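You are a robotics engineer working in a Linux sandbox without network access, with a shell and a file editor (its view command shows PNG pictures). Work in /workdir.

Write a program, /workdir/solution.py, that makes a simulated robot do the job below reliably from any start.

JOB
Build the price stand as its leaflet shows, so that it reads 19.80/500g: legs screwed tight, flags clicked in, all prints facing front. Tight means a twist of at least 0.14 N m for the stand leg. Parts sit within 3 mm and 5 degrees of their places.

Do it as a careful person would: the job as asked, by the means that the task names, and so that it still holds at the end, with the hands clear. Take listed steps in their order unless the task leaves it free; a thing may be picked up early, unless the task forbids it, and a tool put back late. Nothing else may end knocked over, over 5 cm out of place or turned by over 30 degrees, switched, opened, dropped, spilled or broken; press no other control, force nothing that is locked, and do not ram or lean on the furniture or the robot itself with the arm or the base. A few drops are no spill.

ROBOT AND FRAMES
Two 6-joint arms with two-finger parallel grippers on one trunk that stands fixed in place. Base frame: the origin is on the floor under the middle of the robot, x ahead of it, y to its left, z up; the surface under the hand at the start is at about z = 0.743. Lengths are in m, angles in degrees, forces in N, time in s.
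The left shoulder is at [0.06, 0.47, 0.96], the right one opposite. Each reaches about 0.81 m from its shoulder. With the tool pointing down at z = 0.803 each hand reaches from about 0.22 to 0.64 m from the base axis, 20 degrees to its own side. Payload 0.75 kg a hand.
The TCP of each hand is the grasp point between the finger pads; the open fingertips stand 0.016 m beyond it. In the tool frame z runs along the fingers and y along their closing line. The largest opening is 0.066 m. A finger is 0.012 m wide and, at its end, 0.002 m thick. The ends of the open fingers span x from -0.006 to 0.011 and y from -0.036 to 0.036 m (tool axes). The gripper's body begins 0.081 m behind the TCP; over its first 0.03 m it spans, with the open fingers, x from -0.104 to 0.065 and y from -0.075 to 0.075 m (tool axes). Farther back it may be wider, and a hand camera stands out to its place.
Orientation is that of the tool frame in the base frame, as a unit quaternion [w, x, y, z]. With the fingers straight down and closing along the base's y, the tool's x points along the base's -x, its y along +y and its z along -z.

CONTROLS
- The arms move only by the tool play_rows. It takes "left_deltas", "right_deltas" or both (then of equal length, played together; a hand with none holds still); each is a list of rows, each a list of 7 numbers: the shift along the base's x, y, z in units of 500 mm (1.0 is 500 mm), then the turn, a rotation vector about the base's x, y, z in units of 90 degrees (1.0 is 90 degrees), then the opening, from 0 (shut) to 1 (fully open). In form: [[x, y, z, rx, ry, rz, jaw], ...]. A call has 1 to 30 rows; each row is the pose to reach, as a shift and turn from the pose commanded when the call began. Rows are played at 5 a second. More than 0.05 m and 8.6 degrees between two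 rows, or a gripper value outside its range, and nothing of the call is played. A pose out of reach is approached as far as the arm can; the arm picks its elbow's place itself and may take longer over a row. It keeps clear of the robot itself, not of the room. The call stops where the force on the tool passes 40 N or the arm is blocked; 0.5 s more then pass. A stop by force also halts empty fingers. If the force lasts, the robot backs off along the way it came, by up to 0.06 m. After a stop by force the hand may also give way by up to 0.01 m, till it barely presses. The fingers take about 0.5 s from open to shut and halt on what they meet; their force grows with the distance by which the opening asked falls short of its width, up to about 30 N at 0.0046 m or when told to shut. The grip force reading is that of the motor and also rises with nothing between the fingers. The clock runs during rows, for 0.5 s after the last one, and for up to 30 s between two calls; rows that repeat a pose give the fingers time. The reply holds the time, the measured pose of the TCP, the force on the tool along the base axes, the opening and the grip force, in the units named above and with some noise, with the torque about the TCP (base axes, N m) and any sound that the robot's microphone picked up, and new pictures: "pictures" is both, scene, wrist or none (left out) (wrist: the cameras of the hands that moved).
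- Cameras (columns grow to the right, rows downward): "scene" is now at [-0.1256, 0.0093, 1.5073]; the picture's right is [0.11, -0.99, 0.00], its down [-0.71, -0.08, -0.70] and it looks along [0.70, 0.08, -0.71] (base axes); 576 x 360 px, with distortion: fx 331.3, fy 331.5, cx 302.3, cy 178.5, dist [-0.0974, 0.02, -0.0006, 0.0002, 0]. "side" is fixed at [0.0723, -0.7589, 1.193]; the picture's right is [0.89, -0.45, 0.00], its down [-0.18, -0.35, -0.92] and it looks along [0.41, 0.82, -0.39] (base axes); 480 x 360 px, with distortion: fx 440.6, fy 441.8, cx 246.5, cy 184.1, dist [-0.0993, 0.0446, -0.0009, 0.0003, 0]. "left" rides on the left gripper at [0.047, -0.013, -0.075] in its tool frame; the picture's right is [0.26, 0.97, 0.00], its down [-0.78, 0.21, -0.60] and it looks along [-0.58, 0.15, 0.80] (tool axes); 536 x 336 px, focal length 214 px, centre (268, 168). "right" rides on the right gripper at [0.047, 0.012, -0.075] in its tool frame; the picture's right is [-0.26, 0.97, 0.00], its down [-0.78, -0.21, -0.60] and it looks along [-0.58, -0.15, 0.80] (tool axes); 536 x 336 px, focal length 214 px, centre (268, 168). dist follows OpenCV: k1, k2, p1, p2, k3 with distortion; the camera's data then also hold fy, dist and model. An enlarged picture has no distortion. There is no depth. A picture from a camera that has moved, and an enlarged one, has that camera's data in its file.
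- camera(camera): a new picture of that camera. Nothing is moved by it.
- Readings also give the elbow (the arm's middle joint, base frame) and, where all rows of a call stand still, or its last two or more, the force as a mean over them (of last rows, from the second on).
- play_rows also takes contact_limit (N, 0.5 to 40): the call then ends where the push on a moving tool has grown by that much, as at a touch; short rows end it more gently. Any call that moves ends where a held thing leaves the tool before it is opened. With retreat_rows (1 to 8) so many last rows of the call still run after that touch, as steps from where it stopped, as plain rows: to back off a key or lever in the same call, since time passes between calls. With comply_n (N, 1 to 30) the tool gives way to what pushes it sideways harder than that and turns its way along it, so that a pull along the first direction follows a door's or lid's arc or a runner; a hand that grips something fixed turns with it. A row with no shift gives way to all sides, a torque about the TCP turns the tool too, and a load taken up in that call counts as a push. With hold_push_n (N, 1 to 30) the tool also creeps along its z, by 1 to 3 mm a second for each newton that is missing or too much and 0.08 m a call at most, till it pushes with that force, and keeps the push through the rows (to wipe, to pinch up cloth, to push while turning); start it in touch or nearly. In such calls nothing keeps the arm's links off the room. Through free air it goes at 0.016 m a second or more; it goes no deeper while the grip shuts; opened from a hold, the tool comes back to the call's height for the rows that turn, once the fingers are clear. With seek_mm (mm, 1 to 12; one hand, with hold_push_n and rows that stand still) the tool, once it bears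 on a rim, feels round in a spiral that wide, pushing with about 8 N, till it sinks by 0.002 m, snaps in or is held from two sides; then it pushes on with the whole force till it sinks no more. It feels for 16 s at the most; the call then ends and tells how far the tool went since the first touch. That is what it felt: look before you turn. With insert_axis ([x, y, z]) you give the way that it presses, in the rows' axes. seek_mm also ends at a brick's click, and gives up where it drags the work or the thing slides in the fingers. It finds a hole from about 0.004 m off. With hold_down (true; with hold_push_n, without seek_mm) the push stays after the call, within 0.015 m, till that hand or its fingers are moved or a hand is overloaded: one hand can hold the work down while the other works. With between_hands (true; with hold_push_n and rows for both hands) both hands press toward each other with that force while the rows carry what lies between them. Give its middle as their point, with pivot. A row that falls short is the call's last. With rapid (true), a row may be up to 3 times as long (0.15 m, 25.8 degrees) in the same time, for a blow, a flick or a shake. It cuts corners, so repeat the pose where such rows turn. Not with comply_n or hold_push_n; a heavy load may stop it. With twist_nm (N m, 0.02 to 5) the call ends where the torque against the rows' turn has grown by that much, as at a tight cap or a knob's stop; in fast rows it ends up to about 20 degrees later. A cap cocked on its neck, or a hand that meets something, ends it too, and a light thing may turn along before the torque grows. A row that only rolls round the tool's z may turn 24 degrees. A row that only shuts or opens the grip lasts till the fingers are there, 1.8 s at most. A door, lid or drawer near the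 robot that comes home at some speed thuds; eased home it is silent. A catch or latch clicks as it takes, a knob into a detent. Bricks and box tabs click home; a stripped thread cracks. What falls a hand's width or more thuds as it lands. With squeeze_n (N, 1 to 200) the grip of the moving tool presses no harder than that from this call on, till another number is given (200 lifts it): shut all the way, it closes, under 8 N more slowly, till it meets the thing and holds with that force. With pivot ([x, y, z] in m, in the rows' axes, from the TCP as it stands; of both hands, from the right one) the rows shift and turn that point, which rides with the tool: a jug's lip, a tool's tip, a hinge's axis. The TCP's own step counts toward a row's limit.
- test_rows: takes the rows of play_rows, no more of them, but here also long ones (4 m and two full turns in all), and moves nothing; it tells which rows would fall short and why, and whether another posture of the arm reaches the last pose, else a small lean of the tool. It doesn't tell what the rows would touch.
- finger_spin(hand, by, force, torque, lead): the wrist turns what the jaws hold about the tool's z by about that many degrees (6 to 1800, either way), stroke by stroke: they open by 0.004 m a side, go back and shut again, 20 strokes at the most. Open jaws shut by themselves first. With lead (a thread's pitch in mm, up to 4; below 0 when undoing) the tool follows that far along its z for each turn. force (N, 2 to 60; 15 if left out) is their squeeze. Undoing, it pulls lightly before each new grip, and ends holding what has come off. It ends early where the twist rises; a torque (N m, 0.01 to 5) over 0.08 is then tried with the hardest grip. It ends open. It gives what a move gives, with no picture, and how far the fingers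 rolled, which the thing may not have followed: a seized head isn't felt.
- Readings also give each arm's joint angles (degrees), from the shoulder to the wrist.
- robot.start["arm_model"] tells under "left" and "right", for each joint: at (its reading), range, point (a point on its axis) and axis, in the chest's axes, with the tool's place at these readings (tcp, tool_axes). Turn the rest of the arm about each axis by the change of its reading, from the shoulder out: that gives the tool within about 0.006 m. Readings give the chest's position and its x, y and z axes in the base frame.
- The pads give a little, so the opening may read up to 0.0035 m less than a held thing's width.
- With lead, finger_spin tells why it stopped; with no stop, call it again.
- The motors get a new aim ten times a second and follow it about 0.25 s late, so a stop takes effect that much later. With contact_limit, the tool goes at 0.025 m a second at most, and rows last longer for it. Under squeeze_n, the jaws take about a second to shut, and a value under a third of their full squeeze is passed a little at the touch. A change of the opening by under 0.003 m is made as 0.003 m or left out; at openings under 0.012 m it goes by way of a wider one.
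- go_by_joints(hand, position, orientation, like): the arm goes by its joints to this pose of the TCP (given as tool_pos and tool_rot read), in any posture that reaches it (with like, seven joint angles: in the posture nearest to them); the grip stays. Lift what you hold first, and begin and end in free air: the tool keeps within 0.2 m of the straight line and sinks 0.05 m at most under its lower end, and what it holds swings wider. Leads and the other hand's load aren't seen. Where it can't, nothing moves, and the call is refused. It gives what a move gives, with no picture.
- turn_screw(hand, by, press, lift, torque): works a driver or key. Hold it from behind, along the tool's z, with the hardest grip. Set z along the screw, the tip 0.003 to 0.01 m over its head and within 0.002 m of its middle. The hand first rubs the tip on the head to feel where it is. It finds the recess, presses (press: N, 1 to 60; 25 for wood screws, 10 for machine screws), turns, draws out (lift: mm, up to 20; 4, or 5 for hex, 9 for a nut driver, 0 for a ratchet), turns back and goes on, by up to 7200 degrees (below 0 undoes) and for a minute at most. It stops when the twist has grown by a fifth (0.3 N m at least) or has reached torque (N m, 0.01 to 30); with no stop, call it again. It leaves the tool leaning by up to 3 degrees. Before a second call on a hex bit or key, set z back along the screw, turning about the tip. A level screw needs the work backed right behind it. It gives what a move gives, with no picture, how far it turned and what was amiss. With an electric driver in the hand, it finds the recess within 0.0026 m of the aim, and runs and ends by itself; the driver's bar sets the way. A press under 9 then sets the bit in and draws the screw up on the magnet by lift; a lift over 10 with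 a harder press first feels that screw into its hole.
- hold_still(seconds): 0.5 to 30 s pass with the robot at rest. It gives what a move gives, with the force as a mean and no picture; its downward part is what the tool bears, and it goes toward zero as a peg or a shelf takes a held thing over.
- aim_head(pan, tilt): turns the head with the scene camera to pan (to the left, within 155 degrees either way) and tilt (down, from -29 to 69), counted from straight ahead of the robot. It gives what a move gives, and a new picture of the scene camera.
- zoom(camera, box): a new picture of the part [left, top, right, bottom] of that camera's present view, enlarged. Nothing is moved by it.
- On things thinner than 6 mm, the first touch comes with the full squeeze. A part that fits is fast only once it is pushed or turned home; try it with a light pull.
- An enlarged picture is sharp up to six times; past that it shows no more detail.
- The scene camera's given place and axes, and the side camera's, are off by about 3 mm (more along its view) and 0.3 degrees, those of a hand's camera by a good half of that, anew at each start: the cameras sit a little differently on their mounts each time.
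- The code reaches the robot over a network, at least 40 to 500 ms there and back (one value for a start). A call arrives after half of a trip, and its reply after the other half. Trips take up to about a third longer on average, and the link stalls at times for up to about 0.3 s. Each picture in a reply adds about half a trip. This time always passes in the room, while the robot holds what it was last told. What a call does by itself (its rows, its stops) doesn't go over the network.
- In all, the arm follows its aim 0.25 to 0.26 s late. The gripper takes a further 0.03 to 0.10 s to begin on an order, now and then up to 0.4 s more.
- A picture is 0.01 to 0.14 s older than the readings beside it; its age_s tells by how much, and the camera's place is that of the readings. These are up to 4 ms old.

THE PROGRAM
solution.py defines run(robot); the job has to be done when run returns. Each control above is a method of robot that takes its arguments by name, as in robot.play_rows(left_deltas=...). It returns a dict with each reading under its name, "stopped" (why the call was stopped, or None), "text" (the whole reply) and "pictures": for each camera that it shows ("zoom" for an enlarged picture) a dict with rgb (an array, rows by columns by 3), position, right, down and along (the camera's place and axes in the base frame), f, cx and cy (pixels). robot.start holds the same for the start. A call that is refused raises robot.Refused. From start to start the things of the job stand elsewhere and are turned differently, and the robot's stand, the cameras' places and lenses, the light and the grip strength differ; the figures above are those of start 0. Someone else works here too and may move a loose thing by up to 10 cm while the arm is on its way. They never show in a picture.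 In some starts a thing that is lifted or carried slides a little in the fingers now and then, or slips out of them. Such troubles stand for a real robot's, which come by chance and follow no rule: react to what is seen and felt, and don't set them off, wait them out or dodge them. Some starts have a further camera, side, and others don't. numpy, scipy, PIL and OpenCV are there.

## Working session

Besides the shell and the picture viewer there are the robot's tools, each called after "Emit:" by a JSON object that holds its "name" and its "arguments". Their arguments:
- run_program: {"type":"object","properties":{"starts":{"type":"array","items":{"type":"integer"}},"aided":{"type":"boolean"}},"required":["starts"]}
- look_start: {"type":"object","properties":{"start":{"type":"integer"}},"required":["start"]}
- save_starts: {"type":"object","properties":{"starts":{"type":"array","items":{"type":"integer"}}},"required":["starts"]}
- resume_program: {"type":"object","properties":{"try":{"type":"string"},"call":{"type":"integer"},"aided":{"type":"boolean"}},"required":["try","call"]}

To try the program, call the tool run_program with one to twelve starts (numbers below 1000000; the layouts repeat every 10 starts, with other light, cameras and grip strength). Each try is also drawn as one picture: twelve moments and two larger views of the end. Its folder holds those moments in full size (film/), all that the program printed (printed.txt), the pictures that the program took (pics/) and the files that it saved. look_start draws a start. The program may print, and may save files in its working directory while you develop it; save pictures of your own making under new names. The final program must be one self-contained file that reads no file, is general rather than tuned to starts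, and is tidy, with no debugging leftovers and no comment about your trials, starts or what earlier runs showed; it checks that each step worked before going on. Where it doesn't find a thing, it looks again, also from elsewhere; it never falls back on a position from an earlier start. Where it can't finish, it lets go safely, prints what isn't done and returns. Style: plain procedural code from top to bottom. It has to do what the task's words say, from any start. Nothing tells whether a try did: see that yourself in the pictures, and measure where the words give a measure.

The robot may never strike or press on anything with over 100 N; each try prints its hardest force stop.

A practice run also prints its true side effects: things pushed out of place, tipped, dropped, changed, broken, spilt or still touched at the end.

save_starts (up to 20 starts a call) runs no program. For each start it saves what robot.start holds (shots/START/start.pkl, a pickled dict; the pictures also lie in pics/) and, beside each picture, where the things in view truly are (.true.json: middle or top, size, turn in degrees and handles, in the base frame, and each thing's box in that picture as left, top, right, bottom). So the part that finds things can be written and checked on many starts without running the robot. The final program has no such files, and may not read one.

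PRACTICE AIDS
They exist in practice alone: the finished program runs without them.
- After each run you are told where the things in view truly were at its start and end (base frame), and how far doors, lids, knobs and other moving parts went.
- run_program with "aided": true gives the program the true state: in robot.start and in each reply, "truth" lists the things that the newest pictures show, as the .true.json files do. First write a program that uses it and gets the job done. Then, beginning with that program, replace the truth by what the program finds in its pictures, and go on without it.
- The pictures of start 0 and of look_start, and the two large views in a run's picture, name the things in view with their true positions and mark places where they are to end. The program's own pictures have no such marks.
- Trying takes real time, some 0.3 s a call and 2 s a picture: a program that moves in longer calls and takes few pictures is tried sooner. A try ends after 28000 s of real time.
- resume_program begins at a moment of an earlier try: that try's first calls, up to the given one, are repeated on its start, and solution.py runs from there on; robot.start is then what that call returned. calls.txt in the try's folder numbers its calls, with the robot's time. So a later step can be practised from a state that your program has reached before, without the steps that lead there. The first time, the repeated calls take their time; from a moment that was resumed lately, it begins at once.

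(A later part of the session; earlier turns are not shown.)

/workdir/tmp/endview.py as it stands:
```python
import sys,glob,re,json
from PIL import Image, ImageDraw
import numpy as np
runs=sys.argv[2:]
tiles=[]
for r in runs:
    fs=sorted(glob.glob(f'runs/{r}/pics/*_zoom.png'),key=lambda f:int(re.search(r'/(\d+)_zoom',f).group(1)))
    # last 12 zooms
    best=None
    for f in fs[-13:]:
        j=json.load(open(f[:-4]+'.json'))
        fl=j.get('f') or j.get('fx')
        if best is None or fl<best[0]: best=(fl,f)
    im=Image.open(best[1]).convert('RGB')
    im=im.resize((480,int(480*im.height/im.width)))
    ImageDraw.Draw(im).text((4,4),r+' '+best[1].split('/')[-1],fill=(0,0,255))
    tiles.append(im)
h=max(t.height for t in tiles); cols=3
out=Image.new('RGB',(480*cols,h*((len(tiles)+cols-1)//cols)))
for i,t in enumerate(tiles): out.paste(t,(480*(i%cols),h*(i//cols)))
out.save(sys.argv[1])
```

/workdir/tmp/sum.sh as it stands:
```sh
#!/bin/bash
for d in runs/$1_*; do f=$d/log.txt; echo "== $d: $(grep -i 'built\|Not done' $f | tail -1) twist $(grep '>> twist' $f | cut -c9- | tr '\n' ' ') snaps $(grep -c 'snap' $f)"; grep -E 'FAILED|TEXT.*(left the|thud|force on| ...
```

Emit:
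{"name": "run_program", "arguments": {"starts": [270,271,272,273,275,276,277,279]}}

```text
start 270: the program ran to its end; ended at 2108 s after 1123 calls; force stops 0; side effects: none; picture: runs/056_start270/film.png
truly, at the start (base frame, m): tile rail middle [0.535, -0.01, 0.768], turned -90.0 degrees; yuan tile middle [0.656, -0.183, 0.748], turned -71.0 degrees; number one tile middle [0.309, -0.016, 0.779], turned 176.0 degrees; number nine tile middle [0.382, -0.298, 0.771], turned -136.0 degrees; point tile middle [0.571, -0.235, 0.78], turned -90.0 degrees; number eight tile middle [0.599, 0.136, 0.779], turned -174.0 degrees; number zero tile middle [0.625, -0.064, 0.771], turned -108.0 degrees; weight tile middle [0.455, 0.215, 0.78], turned -90.0 degrees; red name card middle [0.595, -0.01, 0.814], turned -90.0 degrees; stand leg middle [0.354, 0.127, 0.762], turned -173.0 degrees; stand leg middle [0.355, -0.165, 0.782], turned -90.0 degrees; orange star flag middle [0.33, 0.05, 0.832], turned -90.0 degrees; green round flag middle [0.33, -0.07, 0.831], turned -90.0 degrees; number three tile middle [0.397, 0.215, 0.78], turned -90.0 degrees; stand foot middle [0.43, -0.01, 0.763], turned -90.0 degrees; number five tile middle [0.339, -0.235, 0.78], turned -90.0 degrees
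truly, at the end (base frame, m): tile rail middle [0.43, -0.011, 0.83], turned -91.0 degrees; yuan tile middle [0.423, 0.091, 0.861], turned -91.0 degrees; number one tile middle [0.423, 0.057, 0.861], turned -91.0 degrees; number nine tile middle [0.422, 0.023, 0.861], turned -91.0 degrees; point tile middle [0.421, -0.003, 0.861], turned -91.0 degrees; number eight tile middle [0.421, -0.031, 0.861], turned -91.0 degrees; number zero tile middle [0.42, -0.065, 0.861], turned -91.0 degrees; weight tile middle [0.419, -0.106, 0.861], turned -91.0 degrees; red name card middle [0.441, -0.011, 0.895], turned -91.0 degrees; stand leg middle [0.432, 0.069, 0.795], turned 86.0 degrees; stand leg middle [0.428, -0.091, 0.795], turned 93.0 degrees; orange star flag middle [0.433, 0.125, 0.913], turned -91.0 degrees; green round flag middle [0.427, -0.147, 0.911], turned -91.0 degrees; clear divider middle [0.39, -0.436, 0.79], turned 0.0 degrees; clear divider middle [0.39, -0.398, 0.79], turned 0.0 degrees; clear divider middle [0.39, -0.474, 0.79], turned 0.0 degrees

start 271: the program ran to its end; ended at 1605 s after 932 calls; force stops 1, the hardest at 40 N; side effects: none; picture: runs/056_start271/film.png
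truly, at the start (base frame, m): tile rail middle [0.535, -0.01, 0.768], turned -90.0 degrees; yuan tile middle [0.414, -0.189, 0.779], turned 123.0 degrees; number one tile middle [0.659, 0.212, 0.748], turned -84.0 degrees; number nine tile middle [0.527, -0.188, 0.779], turned -118.0 degrees; point tile middle [0.571, -0.235, 0.78], turned -90.0 degrees; number eight tile middle [0.471, 0.267, 0.771], turned -22.0 degrees; number zero tile middle [0.308, -0.139, 0.779], turned -67.0 degrees; weight tile middle [0.455, 0.215, 0.78], turned -90.0 degrees; red name card middle [0.595, -0.01, 0.814], turned -90.0 degrees; stand leg middle [0.359, 0.123, 0.762], turned -84.0 degrees; stand leg middle [0.369, -0.157, 0.762], turned -70.0 degrees; orange star flag middle [0.33, 0.05, 0.832], turned -90.0 degrees; green round flag middle [0.33, -0.07, 0.831], turned -90.0 degrees; number three tile middle [0.397, 0.215, 0.78], turned -90.0 degrees; stand foot middle [0.43, -0.01, 0.763], turned -90.0 degrees; parts board middle [0.455, -0.01, 0.756], turned -90.0 degrees
truly, at the end (base frame, m): tile rail middle [0.431, -0.01, 0.83], turned -90.0 degrees; yuan tile middle [0.422, 0.092, 0.861], turned -90.0 degrees; number one tile middle [0.422, 0.058, 0.861], turned -90.0 degrees; number nine tile middle [0.422, 0.025, 0.861], turned -90.0 degrees; point tile middle [0.422, -0.002, 0.861], turned -90.0 degrees; number eight tile middle [0.422, -0.029, 0.861], turned -90.0 degrees; number zero tile middle [0.422, -0.063, 0.861], turned -90.0 degrees; weight tile middle [0.422, -0.104, 0.861], turned -90.0 degrees; red name card middle [0.442, -0.01, 0.895], turned -90.0 degrees; stand leg middle [0.431, 0.071, 0.795], turned 42.0 degrees; stand leg middle [0.431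, -0.089, 0.795], turned -79.0 degrees; orange star flag middle [0.431, 0.126, 0.913], turned -90.0 degrees; green round flag middle [0.431, -0.146, 0.911], turned -90.0 degrees; clear divider middle [0.39, -0.436, 0.79], turned 0.0 degrees; clear divider middle [0.39, -0.398, 0.79], turned 0.0 degrees; clear divider middle [0.39, -0.474, 0.79], turned 0.0 degrees

start 272: the program ran to its end; ended at 1429 s after 909 calls; force stops 0; side effects: none; picture: runs/056_start272/film.png
truly, at the start (base frame, m): tile rail middle [0.535, 0.04, 0.768], turned -90.0 degrees; yuan tile middle [0.403, -0.245, 0.771], turned 63.0 degrees; number one tile middle [0.583, 0.203, 0.779], turned -119.0 degrees; number nine tile middle [0.417, -0.125, 0.779], turned -20.0 degrees; point tile middle [0.571, -0.185, 0.78], turned -90.0 degrees; number eight tile middle [0.279, -0.034, 0.768], turned 90.0 degrees; number zero tile middle [0.473, -0.24, 0.771], turned -164.0 degrees; weight tile middle [0.455, 0.265, 0.78], turned -90.0 degrees; red name card middle [0.595, 0.04, 0.814], turned -90.0 degrees; stand leg middle [0.329, 0.177, 0.762], turned -153.0 degrees; stand leg middle [0.344, -0.127, 0.762], turned -84.0 degrees; orange star flag middle [0.33, 0.1, 0.832], turned -90.0 degrees; green round flag middle [0.33, -0.02, 0.831], turned -90.0 degrees; number three tile middle [0.397, 0.265, 0.78], turned -90.0 degrees; number five tile middle [0.339, -0.185, 0.78], turned -90.0 degrees; stand foot middle [0.43, 0.04, 0.763], turned -90.0 degrees
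truly, at the end (base frame, m): tile rail middle [0.43, 0.039, 0.83], turned -91.0 degrees; yuan tile middle [0.422, 0.141, 0.861], turned -91.0 degrees; number one tile middle [0.422, 0.107, 0.861], turned -90.0 degrees; number nine tile middle [0.421, 0.073, 0.861], turned -91.0 degrees; point tile middle [0.421, 0.047, 0.861], turned -91.0 degrees; number eight tile middle [0.421, 0.02, 0.861], turned -91.0 degrees; number zero tile middle [0.42, -0.014, 0.861], turned -91.0 degrees; weight tile middle [0.42, -0.056, 0.861], turned -91.0 degrees; red name card middle [0.441, 0.039, 0.895], turned -91.0 degrees; stand leg middle [0.431, 0.12, 0.795], turned 25.0 degrees; stand leg middle [0.429, -0.04, 0.795], turned -62.0 degrees; orange star flag middle [0.431, 0.175, 0.913], turned -90.0 degrees; green round flag middle [0.428, -0.097, 0.911], turned -91.0 degrees; clear divider middle [0.39, -0.424, 0.79], turned 0.0 degrees; clear divider middle [0.39, -0.386, 0.79], turned 0.0 degrees; purple price tag middle [0.335, -0.5, 0.768], turned -90.0 degrees

start 273: the program ran to its end; ended at 1441 s after 1005 calls; force stops 0; side effects: none; picture: runs/056_start273/film.png
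truly, at the start (base frame, m): tile rail middle [0.535, -0.01, 0.768], turned -90.0 degrees; yuan tile middle [0.529, -0.32, 0.764], turned 161.0 degrees; number one tile middle [0.36, 0.278, 0.771], turned -127.0 degrees; number nine tile middle [0.303, -0.171, 0.779], turned 91.0 degrees; point tile middle [0.571, -0.235, 0.78], turned -90.0 degrees; number eight tile middle [0.251, 0.133, 0.745], turned 91.0 degrees; number zero tile middle [0.657, -0.208, 0.748], turned -79.0 degrees; weight tile middle [0.455, 0.215, 0.78], turned -90.0 degrees; red name card middle [0.595, -0.01, 0.814], turned -90.0 degrees; stand leg middle [0.355, 0.145, 0.782], turned -90.0 degrees; stand leg middle [0.355, -0.165, 0.782], turned -90.0 degrees; orange star flag middle [0.33, 0.05, 0.832], turned -90.0 degrees; green round flag middle [0.33, -0.07, 0.831], turned -90.0 degrees; number five tile middle [0.339, -0.235, 0.78], turned -90.0 degrees; stand foot middle [0.43, -0.01, 0.763], turned -90.0 degrees; number three tile middle [0.397, 0.215, 0.78], turned -90.0 degrees
truly, at the end (base frame, m): tile rail middle [0.43, -0.012, 0.83], turned -91.0 degrees; yuan tile middle [0.423, 0.09, 0.861], turned -91.0 degrees; number one tile middle [0.423, 0.056, 0.861], turned -91.0 degrees; number nine tile middle [0.422, 0.022, 0.861], turned -91.0 degrees; point tile middle [0.421, -0.005, 0.861], turned -91.0 degrees; number eight tile middle [0.421, -0.032, 0.861], turned -91.0 degrees; number zero tile middle [0.42, -0.065, 0.861], turned -91.0 degrees; weight tile middle [0.42, -0.107, 0.861], turned -91.0 degrees; red name card middle [0.441, -0.013, 0.895], turned -91.0 degrees; stand leg middle [0.431, 0.069, 0.795], turned -68.0 degrees; stand leg middle [0.429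, -0.091, 0.795], turned 146.0 degrees; orange star flag middle [0.433, 0.124, 0.913], turned -91.0 degrees; green round flag middle [0.427, -0.148, 0.911], turned -92.0 degrees; clear divider middle [0.39, -0.436, 0.79], turned 0.0 degrees; clear divider middle [0.39, -0.398, 0.79], turned 0.0 degrees; clear divider middle [0.39, -0.474, 0.79], turned 0.0 degrees

start 275: the program ran to its end; ended at 1511 s after 998 calls; force stops 1, the hardest at 40 N; side effects: none; picture: runs/056_start275/film.png
truly, at the start (base frame, m): tile rail middle [0.535, -0.11, 0.768], turned -90.0 degrees; yuan tile middle [0.504, -0.387, 0.771], turned -22.0 degrees; number one tile middle [0.578, 0.021, 0.779], turned 71.0 degrees; number nine tile middle [0.4, -0.419, 0.76], turned 14.0 degrees; point tile middle [0.571, -0.335, 0.78], turned -90.0 degrees; number eight tile middle [0.434, 0.053, 0.779], turned -72.0 degrees; number zero tile middle [0.431, -0.256, 0.779], turned 119.0 degrees; weight tile middle [0.455, 0.115, 0.78], turned -90.0 degrees; red name card middle [0.595, -0.11, 0.814], turned -90.0 degrees; stand leg middle [0.353, 0.032, 0.762], turned 161.0 degrees; stand leg middle [0.355, -0.265, 0.782], turned -90.0 degrees; orange star flag middle [0.33, -0.05, 0.832], turned -90.0 degrees; green round flag middle [0.33, -0.17, 0.831], turned -90.0 degrees; number three tile middle [0.397, 0.115, 0.78], turned -90.0 degrees; number five tile middle [0.339, -0.335, 0.78], turned -90.0 degrees; clear divider middle [0.39, -0.46, 0.79], turned 0.0 degrees
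truly, at the end (base frame, m): tile rail middle [0.427, -0.11, 0.83], turned -89.0 degrees; yuan tile middle [0.417, -0.008, 0.861], turned -89.0 degrees; number one tile middle [0.417, -0.042, 0.861], turned -89.0 degrees; number nine tile middle [0.418, -0.076, 0.861], turned -89.0 degrees; point tile middle [0.418, -0.103, 0.861], turned -89.0 degrees; number eight tile middle [0.418, -0.13, 0.861], turned -89.0 degrees; number zero tile middle [0.419, -0.164, 0.861], turned -89.0 degrees; weight tile middle [0.42, -0.205, 0.861], turned -89.0 degrees; red name card middle [0.438, -0.11, 0.895], turned -89.0 degrees; stand leg middle [0.426, -0.03, 0.795], turned -77.0 degrees; stand leg middle [0.429, -0.19, 0.795], turned 37.0 degrees; orange star flag middle [0.425, 0.026, 0.913], turned -90.0 degrees; green round flag middle [0.43, -0.246, 0.911], turned -89.0 degrees; clear divider middle [0.39, -0.46, 0.79], turned 0.0 degrees; number five tile middle [0.339, -0.334, 0.78], turned -90.0 degrees; clear divider middle [0.39, -0.498, 0.79], turned 0.0 degrees

start 276: the program ran to its end; ended at 1330 s after 892 calls; force stops 0; side effects: none; picture: runs/056_start276/film.png
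truly, at the start (base frame, m): tile rail middle [0.535, -0.01, 0.768], turned -90.0 degrees; yuan tile middle [0.311, -0.184, 0.779], turned 46.0 degrees; number one tile middle [0.604, 0.117, 0.779], turned -179.0 degrees; number nine tile middle [0.328, -0.117, 0.779], turned -4.0 degrees; point tile middle [0.571, -0.235, 0.78], turned -90.0 degrees; number eight tile middle [0.298, 0.256, 0.771], turned 52.0 degrees; number zero tile middle [0.631, -0.329, 0.745], turned 5.0 degrees; weight tile middle [0.455, 0.215, 0.78], turned -90.0 degrees; red name card middle [0.595, -0.01, 0.814], turned -90.0 degrees; stand leg middle [0.366, 0.143, 0.762], turned -135.0 degrees; stand leg middle [0.355, -0.165, 0.782], turned -90.0 degrees; orange star flag middle [0.33, 0.05, 0.832], turned -90.0 degrees; green round flag middle [0.33, -0.07, 0.831], turned -90.0 degrees; number five tile middle [0.339, -0.235, 0.78], turned -90.0 degrees; number three tile middle [0.397, 0.215, 0.78], turned -90.0 degrees; stand foot middle [0.43, -0.01, 0.763], turned -90.0 degrees
truly, at the end (base frame, m): tile rail middle [0.429, -0.01, 0.83], turned -91.0 degrees; yuan tile middle [0.422, 0.092, 0.861], turned -91.0 degrees; number one tile middle [0.421, 0.057, 0.861], turned -91.0 degrees; number nine tile middle [0.421, 0.024, 0.861], turned -91.0 degrees; point tile middle [0.42, -0.003, 0.861], turned -91.0 degrees; number eight tile middle [0.42, -0.031, 0.861], turned -91.0 degrees; number zero tile middle [0.42, -0.064, 0.861], turned -91.0 degrees; weight tile middle [0.419, -0.105, 0.861], turned -91.0 degrees; red name card middle [0.441, -0.011, 0.895], turned -91.0 degrees; stand leg middle [0.431, 0.07, 0.795], turned 29.0 degrees; stand leg middle [0.429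, -0.09, 0.795], turned 170.0 degrees; orange star flag middle [0.431, 0.126, 0.913], turned -91.0 degrees; green round flag middle [0.428, -0.146, 0.911], turned -91.0 degrees; clear divider middle [0.39, -0.436, 0.79], turned 0.0 degrees; clear divider middle [0.39, -0.398, 0.79], turned 0.0 degrees; clear divider middle [0.39, -0.474, 0.79], turned 0.0 degrees

start 277: the program ran to its end; ended at 1179 s after 867 calls; force stops 0; side effects: none; picture: runs/056_start277/film.png
truly, at the start (base frame, m): tile rail middle [0.561, -0.051, 0.769], turned -91.0 degrees; yuan tile middle [0.475, -0.328, 0.771], turned 34.0 degrees; number one tile middle [0.612, 0.135, 0.78], turned 32.0 degrees; number nine tile middle [0.348, -0.069, 0.779], turned 88.0 degrees; point tile middle [0.621, -0.265, 0.781], turned -90.0 degrees; number eight tile middle [0.5, 0.132, 0.779], turned -10.0 degrees; number zero tile middle [0.588, -0.336, 0.771], turned 17.0 degrees; weight tile middle [0.505, 0.185, 0.78], turned -90.0 degrees; red name card middle [0.645, -0.04, 0.815], turned -90.0 degrees; stand leg middle [0.393, 0.122, 0.762], turned 94.0 degrees; stand leg middle [0.405, -0.195, 0.783], turned -90.0 degrees; orange star flag middle [0.38, 0.02, 0.833], turned -90.0 degrees; green round flag middle [0.38, -0.1, 0.831], turned -90.0 degrees; number five tile middle [0.389, -0.265, 0.78], turned -90.0 degrees; number three tile middle [0.447, 0.185, 0.78], turned -90.0 degrees; clear divider middle [0.44, -0.41, 0.79], turned 0.0 degrees
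truly, at the end (base frame, m): tile rail middle [0.478, -0.037, 0.83], turned -89.0 degrees; yuan tile middle [0.468, 0.065, 0.861], turned -89.0 degrees; number one tile middle [0.468, 0.031, 0.861], turned -89.0 degrees; number nine tile middle [0.469, -0.002, 0.861], turned -89.0 degrees; point tile middle [0.469, -0.03, 0.861], turned -89.0 degrees; number eight tile middle [0.47, -0.057, 0.861], turned -89.0 degrees; number zero tile middle [0.47, -0.091, 0.861], turned -89.0 degrees; weight tile middle [0.471, -0.132, 0.861], turned -89.0 degrees; red name card middle [0.489, -0.036, 0.895], turned -89.0 degrees; stand leg middle [0.477, 0.043, 0.795], turned 125.0 degrees; stand leg middle [0.479, -0.117, 0.795], turned -98.0 degrees; orange star flag middle [0.477, 0.099, 0.913], turned -90.0 degrees; green round flag middle [0.48, -0.173, 0.911], turned -89.0 degrees; clear divider middle [0.44, -0.448, 0.79], turned 0.0 degrees; clear divider middle [0.44, -0.41, 0.79], turned 0.0 degrees; clear divider middle [0.44, -0.486, 0.79], turned 0.0 degrees

start 279: the program ran to its end; ended at 1286 s after 892 calls; force stops 0; side effects: none; picture: runs/056_start279/film.png
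truly, at the start (base frame, m): tile rail middle [0.535, 0.09, 0.768], turned -90.0 degrees; yuan tile middle [0.307, -0.115, 0.779], turned 69.0 degrees; number one tile middle [0.455, 0.262, 0.779], turned 42.0 degrees; number nine tile middle [0.298, -0.036, 0.779], turned 128.0 degrees; point tile middle [0.571, -0.135, 0.78], turned -90.0 degrees; number eight tile middle [0.535, 0.269, 0.779], turned 121.0 degrees; number zero tile middle [0.302, -0.159, 0.779], turned -99.0 degrees; weight tile middle [0.455, 0.315, 0.78], turned -90.0 degrees; red name card middle [0.595, 0.09, 0.814], turned -90.0 degrees; stand leg middle [0.354, 0.252, 0.762], turned -87.0 degrees; stand leg middle [0.378, -0.076, 0.764], turned 22.0 degrees; orange star flag middle [0.33, 0.15, 0.832], turned -90.0 degrees; green round flag middle [0.33, 0.03, 0.831], turned -90.0 degrees; number five tile middle [0.339, -0.135, 0.78], turned -90.0 degrees; number three tile middle [0.397, 0.315, 0.78], turned -90.0 degrees; clear divider middle [0.39, -0.26, 0.79], turned 0.0 degrees
truly, at the end (base frame, m): tile rail middle [0.429, 0.091, 0.83], turned -91.0 degrees; yuan tile middle [0.421, 0.192, 0.861], turned -91.0 degrees; number one tile middle [0.421, 0.158, 0.861], turned -91.0 degrees; number nine tile middle [0.42, 0.124, 0.861], turned -91.0 degrees; point tile middle [0.42, 0.098, 0.861], turned -91.0 degrees; number eight tile middle [0.419, 0.071, 0.861], turned -91.0 degrees; number zero tile middle [0.419, 0.037, 0.861], turned -91.0 degrees; weight tile middle [0.419, -0.004, 0.861], turned -91.0 degrees; red name card middle [0.44, 0.09, 0.895], turned -91.0 degrees; stand leg middle [0.43, 0.171, 0.795], turned 140.0 degrees; stand leg middle [0.428, 0.011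, 0.795], turned -130.0 degrees; orange star flag middle [0.431, 0.227, 0.913], turned -91.0 degrees; green round flag middle [0.427, -0.045, 0.911], turned -91.0 degrees; purple price tag middle [0.335, -0.45, 0.768], turned -90.0 degrees; clear divider middle [0.39, -0.374, 0.79], turned 0.0 degrees; clear divider middle [0.39, -0.336, 0.79], turned 0.0 degrees
```

```bash
cd /workdir; tmp/sum.sh 056; for s in 271 275; do grep -B12 -A6 "force on" runs/056_start$s/log.txt | grep -v "look" | cut -c1-170; echo; done
```

```text
== runs/056_start270: >> 1123 The price stand is built. twist  0.29  0.26  snaps 1
## 744 t=1446 clear_way tile30 7 zero
== runs/056_start271: >> 932 The price stand is built. twist  0.29  0.30  snaps 1
   TEXT 748 stopped in row 3 (left hand): the force on the tool passed its limit at 40 N (the readings are from after the stop); the command
  TRAVEL FAILED left [-13.4  38.  234.5  97.7 -97.   45.7]
== runs/056_start272: >> 909 The price stand is built. twist  0.26  0.26  snaps 2
## 171 t=317 clear_way leg 0 right leg
== runs/056_start273: >> 1005 The price stand is built. twist  0.28  0.26  snaps 2
### 274 t=502 lose rail
== runs/056_start275: >> 998 The price stand is built. twist  0.27  0.29  snaps 2
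## 39 t=72 clear_way leg 1 left leg
   TEXT 967 stopped in row 2 (left hand): the force on the tool passed its limit at 40 N (the readings are from after the stop); the command
== runs/056_start276: >> 892 The price stand is built. twist  0.30  0.31  snaps 2
== runs/056_start277: >> 867 The price stand is built. twist  0.24  0.29  0.27  snaps 1
== runs/056_start279: >> 892 The price stand is built. twist  0.27  0.09  0.19  0.21  0.48  snaps 2
## 744 grip -> True cpu 2
## 744 t=1310 way_out card
## 744 way_out -> [0. 0. 0.] cpu 0
  move 745 left 6 miss [-0.1  0.9  3.5] open 3.9 [145.6   1.4  37.2  -0.2  -2.5   1.8] inhand [-67.1   0.  104.1 -97.5  97.5 -45.5] trim [-0.   0.5 -1.4] 
## 747 t=1313 plan card [-12.5   0.8  81.9   0.   -0.3   0. ]
## 747 plan -> {hand=left tool=[140.2  38.5 158.4  98.9 -97.5  49. ] width=5 cost=4.03 target=[-12.5   0.8  81.9   0.   -0.3   0. ] final=True} cpu 0
## 747 t=1313 put card rail [11.   0.  19.8  0.   0.   0. ] 14.20
   TEXT 748 stops so far: 1, the hardest at 40 N
   TEXT 748 stopped in row 3 (left hand): the force on the tool passed its limit at 40 N (the readings are from after the stop); the commanded pose is now the measured on
  move 748 left 6 miss [132.7  -2.3 -75.8] open 3.9 [122.6   0.7  39.5   0.9  -1.1   1.5] inhand [-67.2  -0.7 104.3 -97.7  96.8 -45.4] trim [0. 0. 0.] STOPPED
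  TRAVEL FAILED left [-13.4  38.  234.5  97.7 -97.   45.7]
## 748 put -> False cpu 0
## 748 t=1316 plan card [-12.5   0.8  81.9   0.   -0.3   0. ]
## 748 plan -> {hand=left tool=[119.3  36.2 158.4  99.6 -97.   46.6] width=5 cost=10.03 target=[-12.5   0.8  81.9   0.   -0.3   0. ] final=True} cpu 0
## 748 t=1316 put card rail [11.   0.  19.8  0.   0.   0. ] 14.20

  move 953 right 3 miss [ 1.   0.2 -1.1] open 13.8  trim [0.1 0.1 0. ] 
  move 956 right 1 miss [-0.6 -0.6 -2.2] open 13.8  trim [-0.8 -0.1  0.8] 
## 959 grip -> True cpu 2
  move 960 right 1 miss [-0.  -0.3 -0.8] open 2.9 [ -25.6 -137.    97.9   -0.    -0.4    0.9] inhand [   2.8   -0.   127.6 -127.3 -127.3   -0. ] trim [-0.8 -0.1  0.8] 
   TEXT 964 heard: snap
   TEXT 967 heard: snap
   TEXT 967 stops so far: 1, the hardest at 40 N
   TEXT 967 stopped in row 2 (left hand): the force on the tool passed its limit at 40 N (the readings are from after the stop); the commanded pose is now the measured on
   TEXT 968 stops so far: 1, the hardest at 40 N
   TEXT 969 stops so far: 1, the hardest at 40 N
   TEXT 970 stops so far: 1, the hardest at 40 N
## 971 t=1481 let_go star rail [  0. 136.  35.   0.   0.   0.] True
   TEXT 972 stops so far: 1, the hardest at 40 N
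```

```bash
cd /workdir; grep -h "heard: snap" runs/056_start27{0,1,7}/log.txt; grep -B32 -A22 "lose rail" runs/056_start273/log.txt | cut -c1-170; grep -A3 -B3 ">> twist" runs/056_start279/log.txt | grep ">>" | tail -12
```

```text
   TEXT 1095 heard: snap, snap
   TEXT 904 heard: snap, snap
   TEXT 839 heard: snap, snap
   TEXT 259 stopped in row 3 (right hand): the torque grew by the amount asked; the commanded pose is now the measured one
>> stroke 259 32 True open 16.4 [np.float64(0.8), np.float64(0.4)]
>> twist 0.26
  look 268 scene board 0.89 foot 0.99 star 0.95 round 0.93 leg_1 0.85 tile30_2 0.95 *leg_0 0.90
  look 269 right foot 1.00 *leg_0 0.89
  move 270 right 8 miss [-0.6  0.6  0.8] open 30.4  trim [-0.1  0.4 -0.4] 
# 270 wind -> 0.26 cpu 3
PROGRESS right leg True 492.6
   part card board [140.1  -0.1   0.9  -0.    0.1   0. ]  
   part star board [-124.9   60.2   16.7    0.1   -0.2    0.1]  
   part round board [-124.8  -60.1   16.9   -0.    -0.3    0.1]  
   part rail board [80.   0.1 -0.3 -0.1  0.1 -0.2]  
   part foot board [-24.7  -1.4   0.    0.    0.   -0.9]  
   part tile30 0 board [116.2 225.3  29.1  -0.   -0.    0.2]  seven
   part tile16 board [ 116.2 -225.4   27.    -0.1    0.3   -0.2]  point
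   part tile44 board [  0.  225.3  29.    0.1  -0.4   0.4]  weight
   part tile30 1 board [-57.8 225.4  29.1   0.1  -0.6  -0.1]  three
   part tile30 2 board [-115.8 -225.4   29.1   -0.    -0.7   -0.1]  five
   part tile30 3 board [-152.3 -161.    27.6   -0.3    0.2 -178.9]  nine
   part tile30 4 board [-92.8 289.8  16.7   0.1  -0.4 -37.8]  one
   part tile30 5 board [ 202.9 -198.5   -3.1   -8.7   89.5    8.4]  zero
   part tile30 6 board [  75.2 -310.9   12.1   38.5   36.9 -104.5]  yuan
   part tile30 7 board [-203.8  143.    -5.7  126.5    1.2 -127.1]  eight
   part leg 0 foot [ -0.1 -80.   12.8   0.3  -0.3 -75. ]  
   part leg 1 foot [ -0.1  80.2  12.4  -0.4  -0.1 165. ]  
CHECKPOINT right leg 270
# 270 t=493 fit rail
## 270 t=493 plan rail [-24.7  -1.4  62.    0.    0.   -0.9]
## 270 plan -> {hand=right tool=[  76.3   -6.2   29.6 -126.5 -119.3  -40.9] width=38 cost=4.07 target=[-24.7  -1.4  62.    0.    0.   -0.9] final=True} cpu 0
## 270 t=493 grip rail {hand=right tool=[  76.3   -6.2   29.6 -126.5 -119.3  -40.9] width=38 cost=4.07 target=[-24.7  -1.4  62.    0.    0.   -0.9] final=True} <function 
  move 272 right 32 miss [-0.1  0.6 -0.5] open 47.5  trim [0. 0. 0.] 
  look 274 scene board 0.97 foot 1.00 card 1.00 star 0.96 round 0.99 leg_0 0.81 leg_1 0.88 *rail 0.31
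### 274 t=502 lose rail
## 274 grip -> False cpu 0
## 274 t=502 survey
  move 275 right 15 miss [0.2 1.4 0.9] open 47.5  trim [0. 0. 0.] 
  look 278 scene board 0.94 *card 0.94
  look 279 scene board 0.96 foot 0.99 card 0.69 star 0.91 round 0.96 leg_0 0.80 leg_1 0.79 tile44 0.83 tile30_0 0.84 tile30_1 0.79 tile30_2 0.75 tile16 0.79
### 280 t=507 adopt {kind=rail rest=lying mark=1.73}
## 280 survey -> None cpu 1
## 280 t=507 plan rail [-24.8  -1.4  62.    0.    0.   -0.9]
## 280 plan -> {hand=right tool=[  80.1  -36.6   29.2 -126.2 -119.1  -39.9] width=38 cost=4.08 target=[-24.8  -1.4  62.    0.    0.   -0.9] final=True} cpu 0
## 280 t=507 grip rail {hand=right tool=[  80.1  -36.6   29.2 -126.2 -119.1  -39.9] width=38 cost=4.08 target=[-24.8  -1.4  62.    0.    0.   -0.9] final=True} <function 
  move 281 right 14 miss [0.7 2.1 0.2] open 47.5  trim [0. 0. 0.] 
  look 283 scene board 0.97 *card 0.96
  look 284 scene board 0.91 foot 0.99 card 0.82 star 0.94 round 0.95 leg_0 0.88 leg_1 0.82 tile30_2 0.95 tile16 0.78 *rail 0.94
  look 285 right board 0.94 foot 0.67 card 1.00 tile16 0.88 *rail 0.84
  move 286 right 5 miss [ 0.7 -0.2  1. ] open 47.5  trim [-0.6 -1.6  0.1] 
  look 287 scene board 0.94 foot 0.99 card 0.83 star 0.93 round 0.94 leg_0 0.86 leg_1 0.82 tile30_2 0.95 *rail 0.95
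  look 288 right board 0.95 foot 0.90 card 1.00 *rail 0.90
  move 289 right 3 miss [ 0.4 -0.6 -0.1] open 47.5  trim [-0.8 -0.6 -0.3] 
  look 290 scene board 0.95 foot 1.00 card 0.83 star 0.94 round 0.92 leg_0 0.83 leg_1 0.81 tile30_2 0.95 *rail 0.90
  look 291 right board 0.98 foot 0.42 card 1.00 *rail 0.73
## 292 grip -> True cpu 1
## 292 t=522 way_out rail
>> stroke 131 32 True open 16.5 [np.float64(1.7)]
>> twist 0.27
>> stroke 272 23 True open 16.5 [np.float64(1.0), np.float64(0.6)]
>> twist 0.09
>> stroke 297 23 True open 16.5 [np.float64(0.6), np.float64(0.6)]
>> twist 0.19
>> stroke 327 32 True open 25.0 [np.float64(0.6), np.float64(0.6)]
>> twist 0.21
>> stroke 357 26 True open 25.3 [np.float64(0.6), np.float64(0.6)]
>> twist 0.48
```

Emit:
{"name": "run_program", "arguments": {"starts": [280,281,282,283,284,285,288,298]}}

```text
start 280: the program ran to its end; ended at 1850 s after 1004 calls; force stops 0; side effects: none; picture: runs/057_start280/film.png
truly, at the start (base frame, m): tile rail middle [0.535, -0.01, 0.768], turned -90.0 degrees; yuan tile middle [0.656, -0.183, 0.748], turned -71.0 degrees; number one tile middle [0.309, -0.016, 0.779], turned 176.0 degrees; number nine tile middle [0.382, -0.298, 0.771], turned -136.0 degrees; point tile middle [0.571, -0.235, 0.78], turned -90.0 degrees; number eight tile middle [0.599, 0.136, 0.779], turned -174.0 degrees; number zero tile middle [0.625, -0.064, 0.771], turned -108.0 degrees; weight tile middle [0.455, 0.215, 0.78], turned -90.0 degrees; red name card middle [0.595, -0.01, 0.814], turned -90.0 degrees; stand leg middle [0.354, 0.127, 0.762], turned -173.0 degrees; stand leg middle [0.355, -0.165, 0.782], turned -90.0 degrees; orange star flag middle [0.33, 0.05, 0.832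], turned -90.0 degrees; green round flag middle [0.33, -0.07, 0.831], turned -90.0 degrees; number three tile middle [0.397, 0.215, 0.78], turned -90.0 degrees; stand foot middle [0.43, -0.01, 0.763], turned -90.0 degrees; parts board middle [0.455, -0.01, 0.756], turned -90.0 degrees
truly, at the end (base frame, m): tile rail middle [0.428, -0.011, 0.83], turned -90.0 degrees; yuan tile middle [0.419, 0.091, 0.861], turned -90.0 degrees; number one tile middle [0.419, 0.057, 0.861], turned -90.0 degrees; number nine tile middle [0.419, 0.023, 0.861], turned -90.0 degrees; point tile middle [0.419, -0.003, 0.861], turned -90.0 degrees; number eight tile middle [0.419, -0.031, 0.861], turned -90.0 degrees; number zero tile middle [0.418, -0.064, 0.861], turned -90.0 degrees; weight tile middle [0.419, -0.106, 0.861], turned -91.0 degrees; red name card middle [0.439, -0.011, 0.895], turned -90.0 degrees; stand leg middle [0.429, 0.07, 0.795], turned 64.0 degrees; stand leg middle [0.428, -0.09, 0.795], turned 16.0 degrees; orange star flag middle [0.429, 0.125, 0.913], turned -90.0 degrees; green round flag middle [0.427, -0.147, 0.911], turned -90.0 degrees; clear divider middle [0.39, -0.436, 0.79], turned 0.0 degrees; clear divider middle [0.39, -0.398, 0.79], turned 0.0 degrees; clear divider middle [0.39, -0.474, 0.79], turned 0.0 degrees

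start 281: the program ran to its end; ended at 1285 s after 961 calls; force stops 0; side effects: none; picture: runs/057_start281/film.png
truly, at the start (base frame, m): tile rail middle [0.535, -0.01, 0.768], turned -90.0 degrees; yuan tile middle [0.414, -0.189, 0.779], turned 123.0 degrees; number one tile middle [0.659, 0.212, 0.748], turned -84.0 degrees; number nine tile middle [0.527, -0.188, 0.779], turned -118.0 degrees; point tile middle [0.571, -0.235, 0.78], turned -90.0 degrees; number eight tile middle [0.471, 0.267, 0.771], turned -22.0 degrees; number zero tile middle [0.308, -0.139, 0.779], turned -67.0 degrees; weight tile middle [0.455, 0.215, 0.78], turned -90.0 degrees; red name card middle [0.595, -0.01, 0.814], turned -90.0 degrees; stand leg middle [0.359, 0.123, 0.762], turned -84.0 degrees; stand leg middle [0.369, -0.157, 0.762], turned -70.0 degrees; orange star flag middle [0.33, 0.05, 0.832], turned -90.0 degrees; green round flag middle [0.33, -0.07, 0.831], turned -90.0 degrees; number three tile middle [0.397, 0.215, 0.78], turned -90.0 degrees; number five tile middle [0.339, -0.235, 0.78], turned -90.0 degrees; clear divider middle [0.39, -0.36, 0.79], turned 0.0 degrees
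truly, at the end (base frame, m): tile rail middle [0.431, -0.009, 0.83], turned -90.0 degrees; yuan tile middle [0.421, 0.092, 0.861], turned -90.0 degrees; number one tile middle [0.422, 0.058, 0.861], turned -90.0 degrees; number nine tile middle [0.422, 0.025, 0.861], turned -90.0 degrees; point tile middle [0.422, -0.002, 0.861], turned -90.0 degrees; number eight tile middle [0.422, -0.03, 0.861], turned -90.0 degrees; number zero tile middle [0.422, -0.064, 0.861], turned -90.0 degrees; weight tile middle [0.422, -0.104, 0.861], turned -90.0 degrees; red name card middle [0.442, -0.009, 0.895], turned -90.0 degrees; stand leg middle [0.43, 0.071, 0.795], turned 31.0 degrees; stand leg middle [0.43, -0.089, 0.795], turned -79.0 degrees; orange star flag middle [0.43, 0.127, 0.913], turned -90.0 degrees; green round flag middle [0.431, -0.145, 0.911], turned -90.0 degrees; clear divider middle [0.39, -0.436, 0.79], turned 0.0 degrees; clear divider middle [0.39, -0.398, 0.79], turned 0.0 degrees; clear divider middle [0.39, -0.474, 0.79], turned 0.0 degrees

start 282: the program ran to its end; ended at 1366 s after 866 calls; force stops 0; side effects: none; picture: runs/057_start282/film.png
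truly, at the start (base frame, m): tile rail middle [0.535, 0.04, 0.768], turned -90.0 degrees; yuan tile middle [0.403, -0.245, 0.771], turned 63.0 degrees; number one tile middle [0.583, 0.203, 0.779], turned -119.0 degrees; number nine tile middle [0.417, -0.125, 0.779], turned -19.0 degrees; point tile middle [0.571, -0.185, 0.78], turned -90.0 degrees; number eight tile middle [0.279, -0.034, 0.768], turned 90.0 degrees; number zero tile middle [0.473, -0.24, 0.771], turned -164.0 degrees; weight tile middle [0.455, 0.265, 0.78], turned -90.0 degrees; red name card middle [0.595, 0.04, 0.814], turned -90.0 degrees; stand leg middle [0.329, 0.177, 0.762], turned -153.0 degrees; stand leg middle [0.344, -0.126, 0.762], turned -84.0 degrees; orange star flag middle [0.33, 0.1, 0.832], turned -90.0 degrees; green round flag middle [0.33, -0.02, 0.831], turned -90.0 degrees; stand foot middle [0.43, 0.04, 0.763], turned -90.0 degrees; number three tile middle [0.397, 0.265, 0.78], turned -90.0 degrees; parts board middle [0.455, 0.04, 0.756], turned -90.0 degrees
truly, at the end (base frame, m): tile rail middle [0.429, 0.039, 0.83], turned -91.0 degrees; yuan tile middle [0.421, 0.14, 0.861], turned -90.0 degrees; number one tile middle [0.421, 0.107, 0.861], turned -90.0 degrees; number nine tile middle [0.421, 0.072, 0.861], turned -91.0 degrees; point tile middle [0.421, 0.046, 0.861], turned -91.0 degrees; number eight tile middle [0.42, 0.019, 0.861], turned -91.0 degrees; number zero tile middle [0.42, -0.015, 0.861], turned -91.0 degrees; weight tile middle [0.419, -0.057, 0.861], turned -90.0 degrees; red name card middle [0.44, 0.038, 0.895], turned -91.0 degrees; stand leg middle [0.43, 0.119, 0.795], turned 27.0 degrees; stand leg middle [0.429, -0.041, 0.795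], turned -63.0 degrees; orange star flag middle [0.431, 0.175, 0.913], turned -90.0 degrees; green round flag middle [0.428, -0.097, 0.911], turned -91.0 degrees; clear divider middle [0.39, -0.424, 0.79], turned 0.0 degrees; clear divider middle [0.39, -0.386, 0.79], turned 0.0 degrees; purple price tag middle [0.335, -0.5, 0.768], turned -90.0 degrees

start 283: the program ran to its end; ended at 1794 s after 1005 calls; force stops 0; side effects: none; picture: runs/057_start283/film.png
truly, at the start (base frame, m): tile rail middle [0.535, -0.01, 0.768], turned -90.0 degrees; yuan tile middle [0.529, -0.32, 0.764], turned 161.0 degrees; number one tile middle [0.36, 0.278, 0.771], turned -127.0 degrees; number nine tile middle [0.303, -0.171, 0.779], turned 91.0 degrees; point tile middle [0.571, -0.235, 0.78], turned -90.0 degrees; number eight tile middle [0.251, 0.133, 0.745], turned 91.0 degrees; number zero tile middle [0.657, -0.208, 0.748], turned -79.0 degrees; weight tile middle [0.455, 0.215, 0.78], turned -90.0 degrees; red name card middle [0.595, -0.01, 0.814], turned -90.0 degrees; stand leg middle [0.355, 0.145, 0.782], turned -90.0 degrees; stand leg middle [0.355, -0.165, 0.782], turned -90.0 degrees; orange star flag middle [0.33, 0.05, 0.832], turned -90.0 degrees; green round flag middle [0.33, -0.07, 0.831], turned -90.0 degrees; clear divider middle [0.39, -0.36, 0.79], turned 0.0 degrees; clear divider middle [0.39, -0.398, 0.79], turned 0.0 degrees; clear divider middle [0.39, -0.436, 0.79], turned 0.0 degrees
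truly, at the end (base frame, m): tile rail middle [0.429, -0.012, 0.83], turned -91.0 degrees; yuan tile middle [0.422, 0.09, 0.861], turned -91.0 degrees; number one tile middle [0.422, 0.055, 0.861], turned -91.0 degrees; number nine tile middle [0.421, 0.022, 0.861], turned -91.0 degrees; point tile middle [0.42, -0.005, 0.861], turned -91.0 degrees; number eight tile middle [0.42, -0.032, 0.861], turned -91.0 degrees; number zero tile middle [0.419, -0.066, 0.861], turned -91.0 degrees; weight tile middle [0.418, -0.107, 0.861], turned -91.0 degrees; red name card middle [0.44, -0.012, 0.895], turned -91.0 degrees; stand leg middle [0.431, 0.068, 0.795], turned -38.0 degrees; stand leg middle [0.428, -0.092, 0.795], turned 89.0 degrees; orange star flag middle [0.432, 0.124, 0.913], turned -92.0 degrees; green round flag middle [0.427, -0.148, 0.911], turned -91.0 degrees; clear divider middle [0.39, -0.436, 0.79], turned 0.0 degrees; clear divider middle [0.39, -0.398, 0.79], turned 0.0 degrees; clear divider middle [0.39, -0.474, 0.79], turned 0.0 degrees

start 284: the program ran to its end; ended at 1351 s after 968 calls; force stops 0; side effects: none; picture: runs/057_start284/film.png
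truly, at the start (base frame, m): tile rail middle [0.535, 0.09, 0.768], turned -90.0 degrees; yuan tile middle [0.446, -0.072, 0.779], turned 141.0 degrees; number one tile middle [0.486, 0.245, 0.779], turned 69.0 degrees; number nine tile middle [0.603, -0.225, 0.761], turned -165.0 degrees; point tile middle [0.571, -0.135, 0.78], turned -90.0 degrees; number eight tile middle [0.371, 0.37, 0.771], turned -50.0 degrees; number zero tile middle [0.376, -0.051, 0.779], turned -173.0 degrees; weight tile middle [0.455, 0.315, 0.78], turned -90.0 degrees; red name card middle [0.595, 0.09, 0.814], turned -90.0 degrees; stand leg middle [0.355, 0.245, 0.782], turned -90.0 degrees; stand leg middle [0.373, -0.084, 0.763], turned -20.0 degrees; orange star flag middle [0.33, 0.15, 0.832], turned -90.0 degrees; green round flag middle [0.33, 0.03, 0.831], turned -90.0 degrees; number five tile middle [0.339, -0.135, 0.78], turned -90.0 degrees; clear divider middle [0.39, -0.26, 0.79], turned 0.0 degrees; clear divider middle [0.39, -0.298, 0.79], turned 0.0 degrees
truly, at the end (base frame, m): tile rail middle [0.431, 0.088, 0.83], turned -90.0 degrees; yuan tile middle [0.422, 0.19, 0.861], turned -90.0 degrees; number one tile middle [0.422, 0.156, 0.861], turned -90.0 degrees; number nine tile middle [0.422, 0.122, 0.861], turned -90.0 degrees; point tile middle [0.422, 0.096, 0.861], turned -90.0 degrees; number eight tile middle [0.422, 0.068, 0.861], turned -90.0 degrees; number zero tile middle [0.422, 0.034, 0.861], turned -90.0 degrees; weight tile middle [0.422, -0.006, 0.861], turned -90.0 degrees; red name card middle [0.442, 0.088, 0.895], turned -90.0 degrees; stand leg middle [0.431, 0.169, 0.795], turned -12.0 degrees; stand leg middle [0.431, 0.009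, 0.795], turned -84.0 degrees; orange star flag middle [0.431, 0.224, 0.913], turned -90.0 degrees; green round flag middle [0.431, -0.048, 0.911], turned -90.0 degrees; purple price tag middle [0.335, -0.45, 0.768], turned -90.0 degrees; clear divider middle [0.39, -0.374, 0.79], turned 0.0 degrees; green price tag middle [0.383, -0.45, 0.768], turned -90.0 degrees

start 285: the program ran to its end; ended at 1331 s after 997 calls; force stops 0; side effects: none; picture: runs/057_start285/film.png
truly, at the start (base frame, m): tile rail middle [0.535, -0.11, 0.768], turned -90.0 degrees; yuan tile middle [0.504, -0.387, 0.771], turned -22.0 degrees; number one tile middle [0.578, 0.021, 0.779], turned 71.0 degrees; number nine tile middle [0.4, -0.419, 0.76], turned 14.0 degrees; point tile middle [0.571, -0.335, 0.78], turned -90.0 degrees; number eight tile middle [0.434, 0.053, 0.779], turned -72.0 degrees; number zero tile middle [0.431, -0.256, 0.779], turned 119.0 degrees; weight tile middle [0.455, 0.115, 0.78], turned -90.0 degrees; red name card middle [0.595, -0.11, 0.814], turned -90.0 degrees; stand leg middle [0.353, 0.032, 0.762], turned 161.0 degrees; stand leg middle [0.355, -0.265, 0.782], turned -90.0 degrees; orange star flag middle [0.33, -0.05, 0.832], turned -90.0 degrees; green round flag middle [0.33, -0.17, 0.831], turned -90.0 degrees; number three tile middle [0.397, 0.115, 0.78], turned -90.0 degrees; stand foot middle [0.43, -0.11, 0.763], turned -90.0 degrees; parts board middle [0.455, -0.11, 0.756], turned -90.0 degrees
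truly, at the end (base frame, m): tile rail middle [0.427, -0.111, 0.83], turned -88.0 degrees; yuan tile middle [0.416, -0.009, 0.861], turned -88.0 degrees; number one tile middle [0.417, -0.044, 0.861], turned -88.0 degrees; number nine tile middle [0.417, -0.078, 0.861], turned -89.0 degrees; point tile middle [0.418, -0.104, 0.861], turned -88.0 degrees; number eight tile middle [0.419, -0.131, 0.861], turned -88.0 degrees; number zero tile middle [0.42, -0.166, 0.861], turned -89.0 degrees; weight tile middle [0.421, -0.207, 0.861], turned -88.0 degrees; red name card middle [0.438, -0.111, 0.895], turned -89.0 degrees; stand leg middle [0.426, -0.031, 0.795], turned -59.0 degrees; stand leg middle [0.43, -0.191, 0.795], turned 107.0 degrees; orange star flag middle [0.424, 0.025, 0.913], turned -89.0 degrees; green round flag middle [0.431, -0.247, 0.911], turned -89.0 degrees; clear divider middle [0.39, -0.46, 0.79], turned 0.0 degrees; number five tile middle [0.339, -0.334, 0.78], turned -90.0 degrees; clear divider middle [0.39, -0.498, 0.79], turned 0.0 degrees

start 288: the program ran to its end; ended at 1572 s after 1090 calls; force stops 0; side effects: none; picture: runs/057_start288/film.png
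truly, at the start (base frame, m): tile rail middle [0.582, 0.061, 0.768], turned 91.0 degrees; yuan tile middle [0.491, -0.185, 0.771], turned 48.0 degrees; number one tile middle [0.607, 0.268, 0.779], turned 5.0 degrees; number nine tile middle [0.417, 0.006, 0.779], turned 101.0 degrees; point tile middle [0.621, -0.135, 0.78], turned -90.0 degrees; number eight tile middle [0.348, 0.299, 0.779], turned 85.0 degrees; number zero tile middle [0.566, -0.208, 0.757], turned -120.0 degrees; weight tile middle [0.505, 0.315, 0.78], turned -90.0 degrees; red name card middle [0.645, 0.09, 0.814], turned -90.0 degrees; stand leg middle [0.404, 0.262, 0.762], turned -72.0 degrees; stand leg middle [0.405, -0.065, 0.782], turned -90.0 degrees; orange star flag middle [0.38, 0.15, 0.832], turned -90.0 degrees; green round flag middle [0.38, 0.03, 0.831], turned -90.0 degrees; number five tile middle [0.389, -0.135, 0.78], turned -90.0 degrees; number three tile middle [0.447, 0.315, 0.78], turned -90.0 degrees; clear divider middle [0.44, -0.26, 0.79], turned 0.0 degrees
truly, at the end (base frame, m): tile rail middle [0.479, 0.091, 0.83], turned -91.0 degrees; yuan tile middle [0.472, 0.192, 0.861], turned -91.0 degrees; number one tile middle [0.471, 0.158, 0.861], turned -91.0 degrees; number nine tile middle [0.47, 0.125, 0.861], turned -91.0 degrees; point tile middle [0.47, 0.098, 0.861], turned -91.0 degrees; number eight tile middle [0.469, 0.07, 0.861], turned -91.0 degrees; number zero tile middle [0.469, 0.037, 0.861], turned -91.0 degrees; weight tile middle [0.468, -0.004, 0.861], turned -91.0 degrees; red name card middle [0.49, 0.09, 0.895], turned -91.0 degrees; stand leg middle [0.48, 0.171, 0.795], turned 141.0 degrees; stand leg middle [0.477, 0.011, 0.795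], turned -128.0 degrees; orange star flag middle [0.481, 0.227, 0.913], turned -91.0 degrees; green round flag middle [0.476, -0.045, 0.911], turned -91.0 degrees; purple price tag middle [0.385, -0.45, 0.768], turned -90.0 degrees; clear divider middle [0.44, -0.374, 0.79], turned 0.0 degrees; clear divider middle [0.44, -0.336, 0.79], turned 0.0 degrees

start 298: the program ran to its end; ended at 2069 s after 1178 calls; force stops 0; side effects: none; picture: runs/057_start298/film.png
truly, at the start (base frame, m): tile rail middle [0.582, 0.061, 0.768], turned 91.0 degrees; yuan tile middle [0.491, -0.185, 0.771], turned 48.0 degrees; number one tile middle [0.607, 0.268, 0.779], turned 5.0 degrees; number nine tile middle [0.417, 0.006, 0.779], turned 101.0 degrees; point tile middle [0.621, -0.135, 0.78], turned -90.0 degrees; number eight tile middle [0.348, 0.299, 0.779], turned 85.0 degrees; number zero tile middle [0.566, -0.208, 0.757], turned -120.0 degrees; weight tile middle [0.505, 0.315, 0.78], turned -90.0 degrees; red name card middle [0.645, 0.09, 0.814], turned -90.0 degrees; stand leg middle [0.404, 0.262, 0.762], turned -72.0 degrees; stand leg middle [0.405, -0.065, 0.782], turned -90.0 degrees; orange star flag middle [0.38, 0.15, 0.832], turned -90.0 degrees; green round flag middle [0.38, 0.03, 0.831], turned -90.0 degrees; number five tile middle [0.389, -0.135, 0.78], turned -90.0 degrees; clear divider middle [0.44, -0.26, 0.79], turned 0.0 degrees; clear divider middle [0.44, -0.298, 0.79], turned 0.0 degrees
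truly, at the end (base frame, m): tile rail middle [0.479, 0.091, 0.83], turned -91.0 degrees; yuan tile middle [0.472, 0.193, 0.861], turned -91.0 degrees; number one tile middle [0.472, 0.159, 0.861], turned -91.0 degrees; number nine tile middle [0.471, 0.125, 0.861], turned -91.0 degrees; point tile middle [0.47, 0.098, 0.861], turned -91.0 degrees; number eight tile middle [0.47, 0.071, 0.861], turned -91.0 degrees; number zero tile middle [0.469, 0.037, 0.861], turned -91.0 degrees; weight tile middle [0.468, -0.004, 0.861], turned -91.0 degrees; red name card middle [0.49, 0.091, 0.895], turned -91.0 degrees; stand leg middle [0.481, 0.172, 0.795], turned 141.0 degrees; stand leg middle [0.477, 0.012, 0.795], turned -126.0 degrees; orange star flag middle [0.482, 0.227, 0.913], turned -91.0 degrees; green round flag middle [0.476, -0.045, 0.911], turned -90.0 degrees; purple price tag middle [0.385, -0.45, 0.768], turned -90.0 degrees; clear divider middle [0.44, -0.374, 0.79], turned 0.0 degrees; clear divider middle [0.44, -0.336, 0.79], turned 0.0 degrees
```

```bash
cd /workdir; tmp/sum.sh 057; python3 tmp/endview.py tmp/end.png $(ls runs | grep "^05[67]"); python3 -c "
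import cv2; print(cv2.imread('tmp/end.png').shape)"
```

```text
== runs/057_start280: >> 1004 The price stand is built. twist  0.26  0.26  snaps 2
## 664 t=1284 clear_way tile30 7 zero
== runs/057_start281: >> 961 The price stand is built. twist  0.28  0.25  snaps 1
== runs/057_start282: >> 866 The price stand is built. twist  0.27  0.29  snaps 2
## 185 t=344 clear_way leg 0 right leg
== runs/057_start283: >> 1005 The price stand is built. twist  0.28  0.31  snaps 1
== runs/057_start284: >> 968 The price stand is built. twist  0.29  0.27  snaps 1
## 145 t=269 clear_way leg 0 right leg
## 178 t=312 clear_way leg 0 right leg
### 370 t=618 lose rail
   TEXT 371 stopped in row 3 (left hand): the held thing left the tool; the commanded pose is now the measured one
== runs/057_start285: >> 997 The price stand is built. twist  0.33  0.24  0.34  snaps 2
## 44 t=64 clear_way leg 0 left leg
== runs/057_start288: >> 1090 The price stand is built. twist  0.31  0.13  0.31  snaps 2
### 470 t=789 lose rail
== runs/057_start298: >> 1178 The price stand is built. twist  0.30  0.12  0.35  snaps 2
## 477 t=951 clear_way rail rail
(1788, 1440, 3)
```

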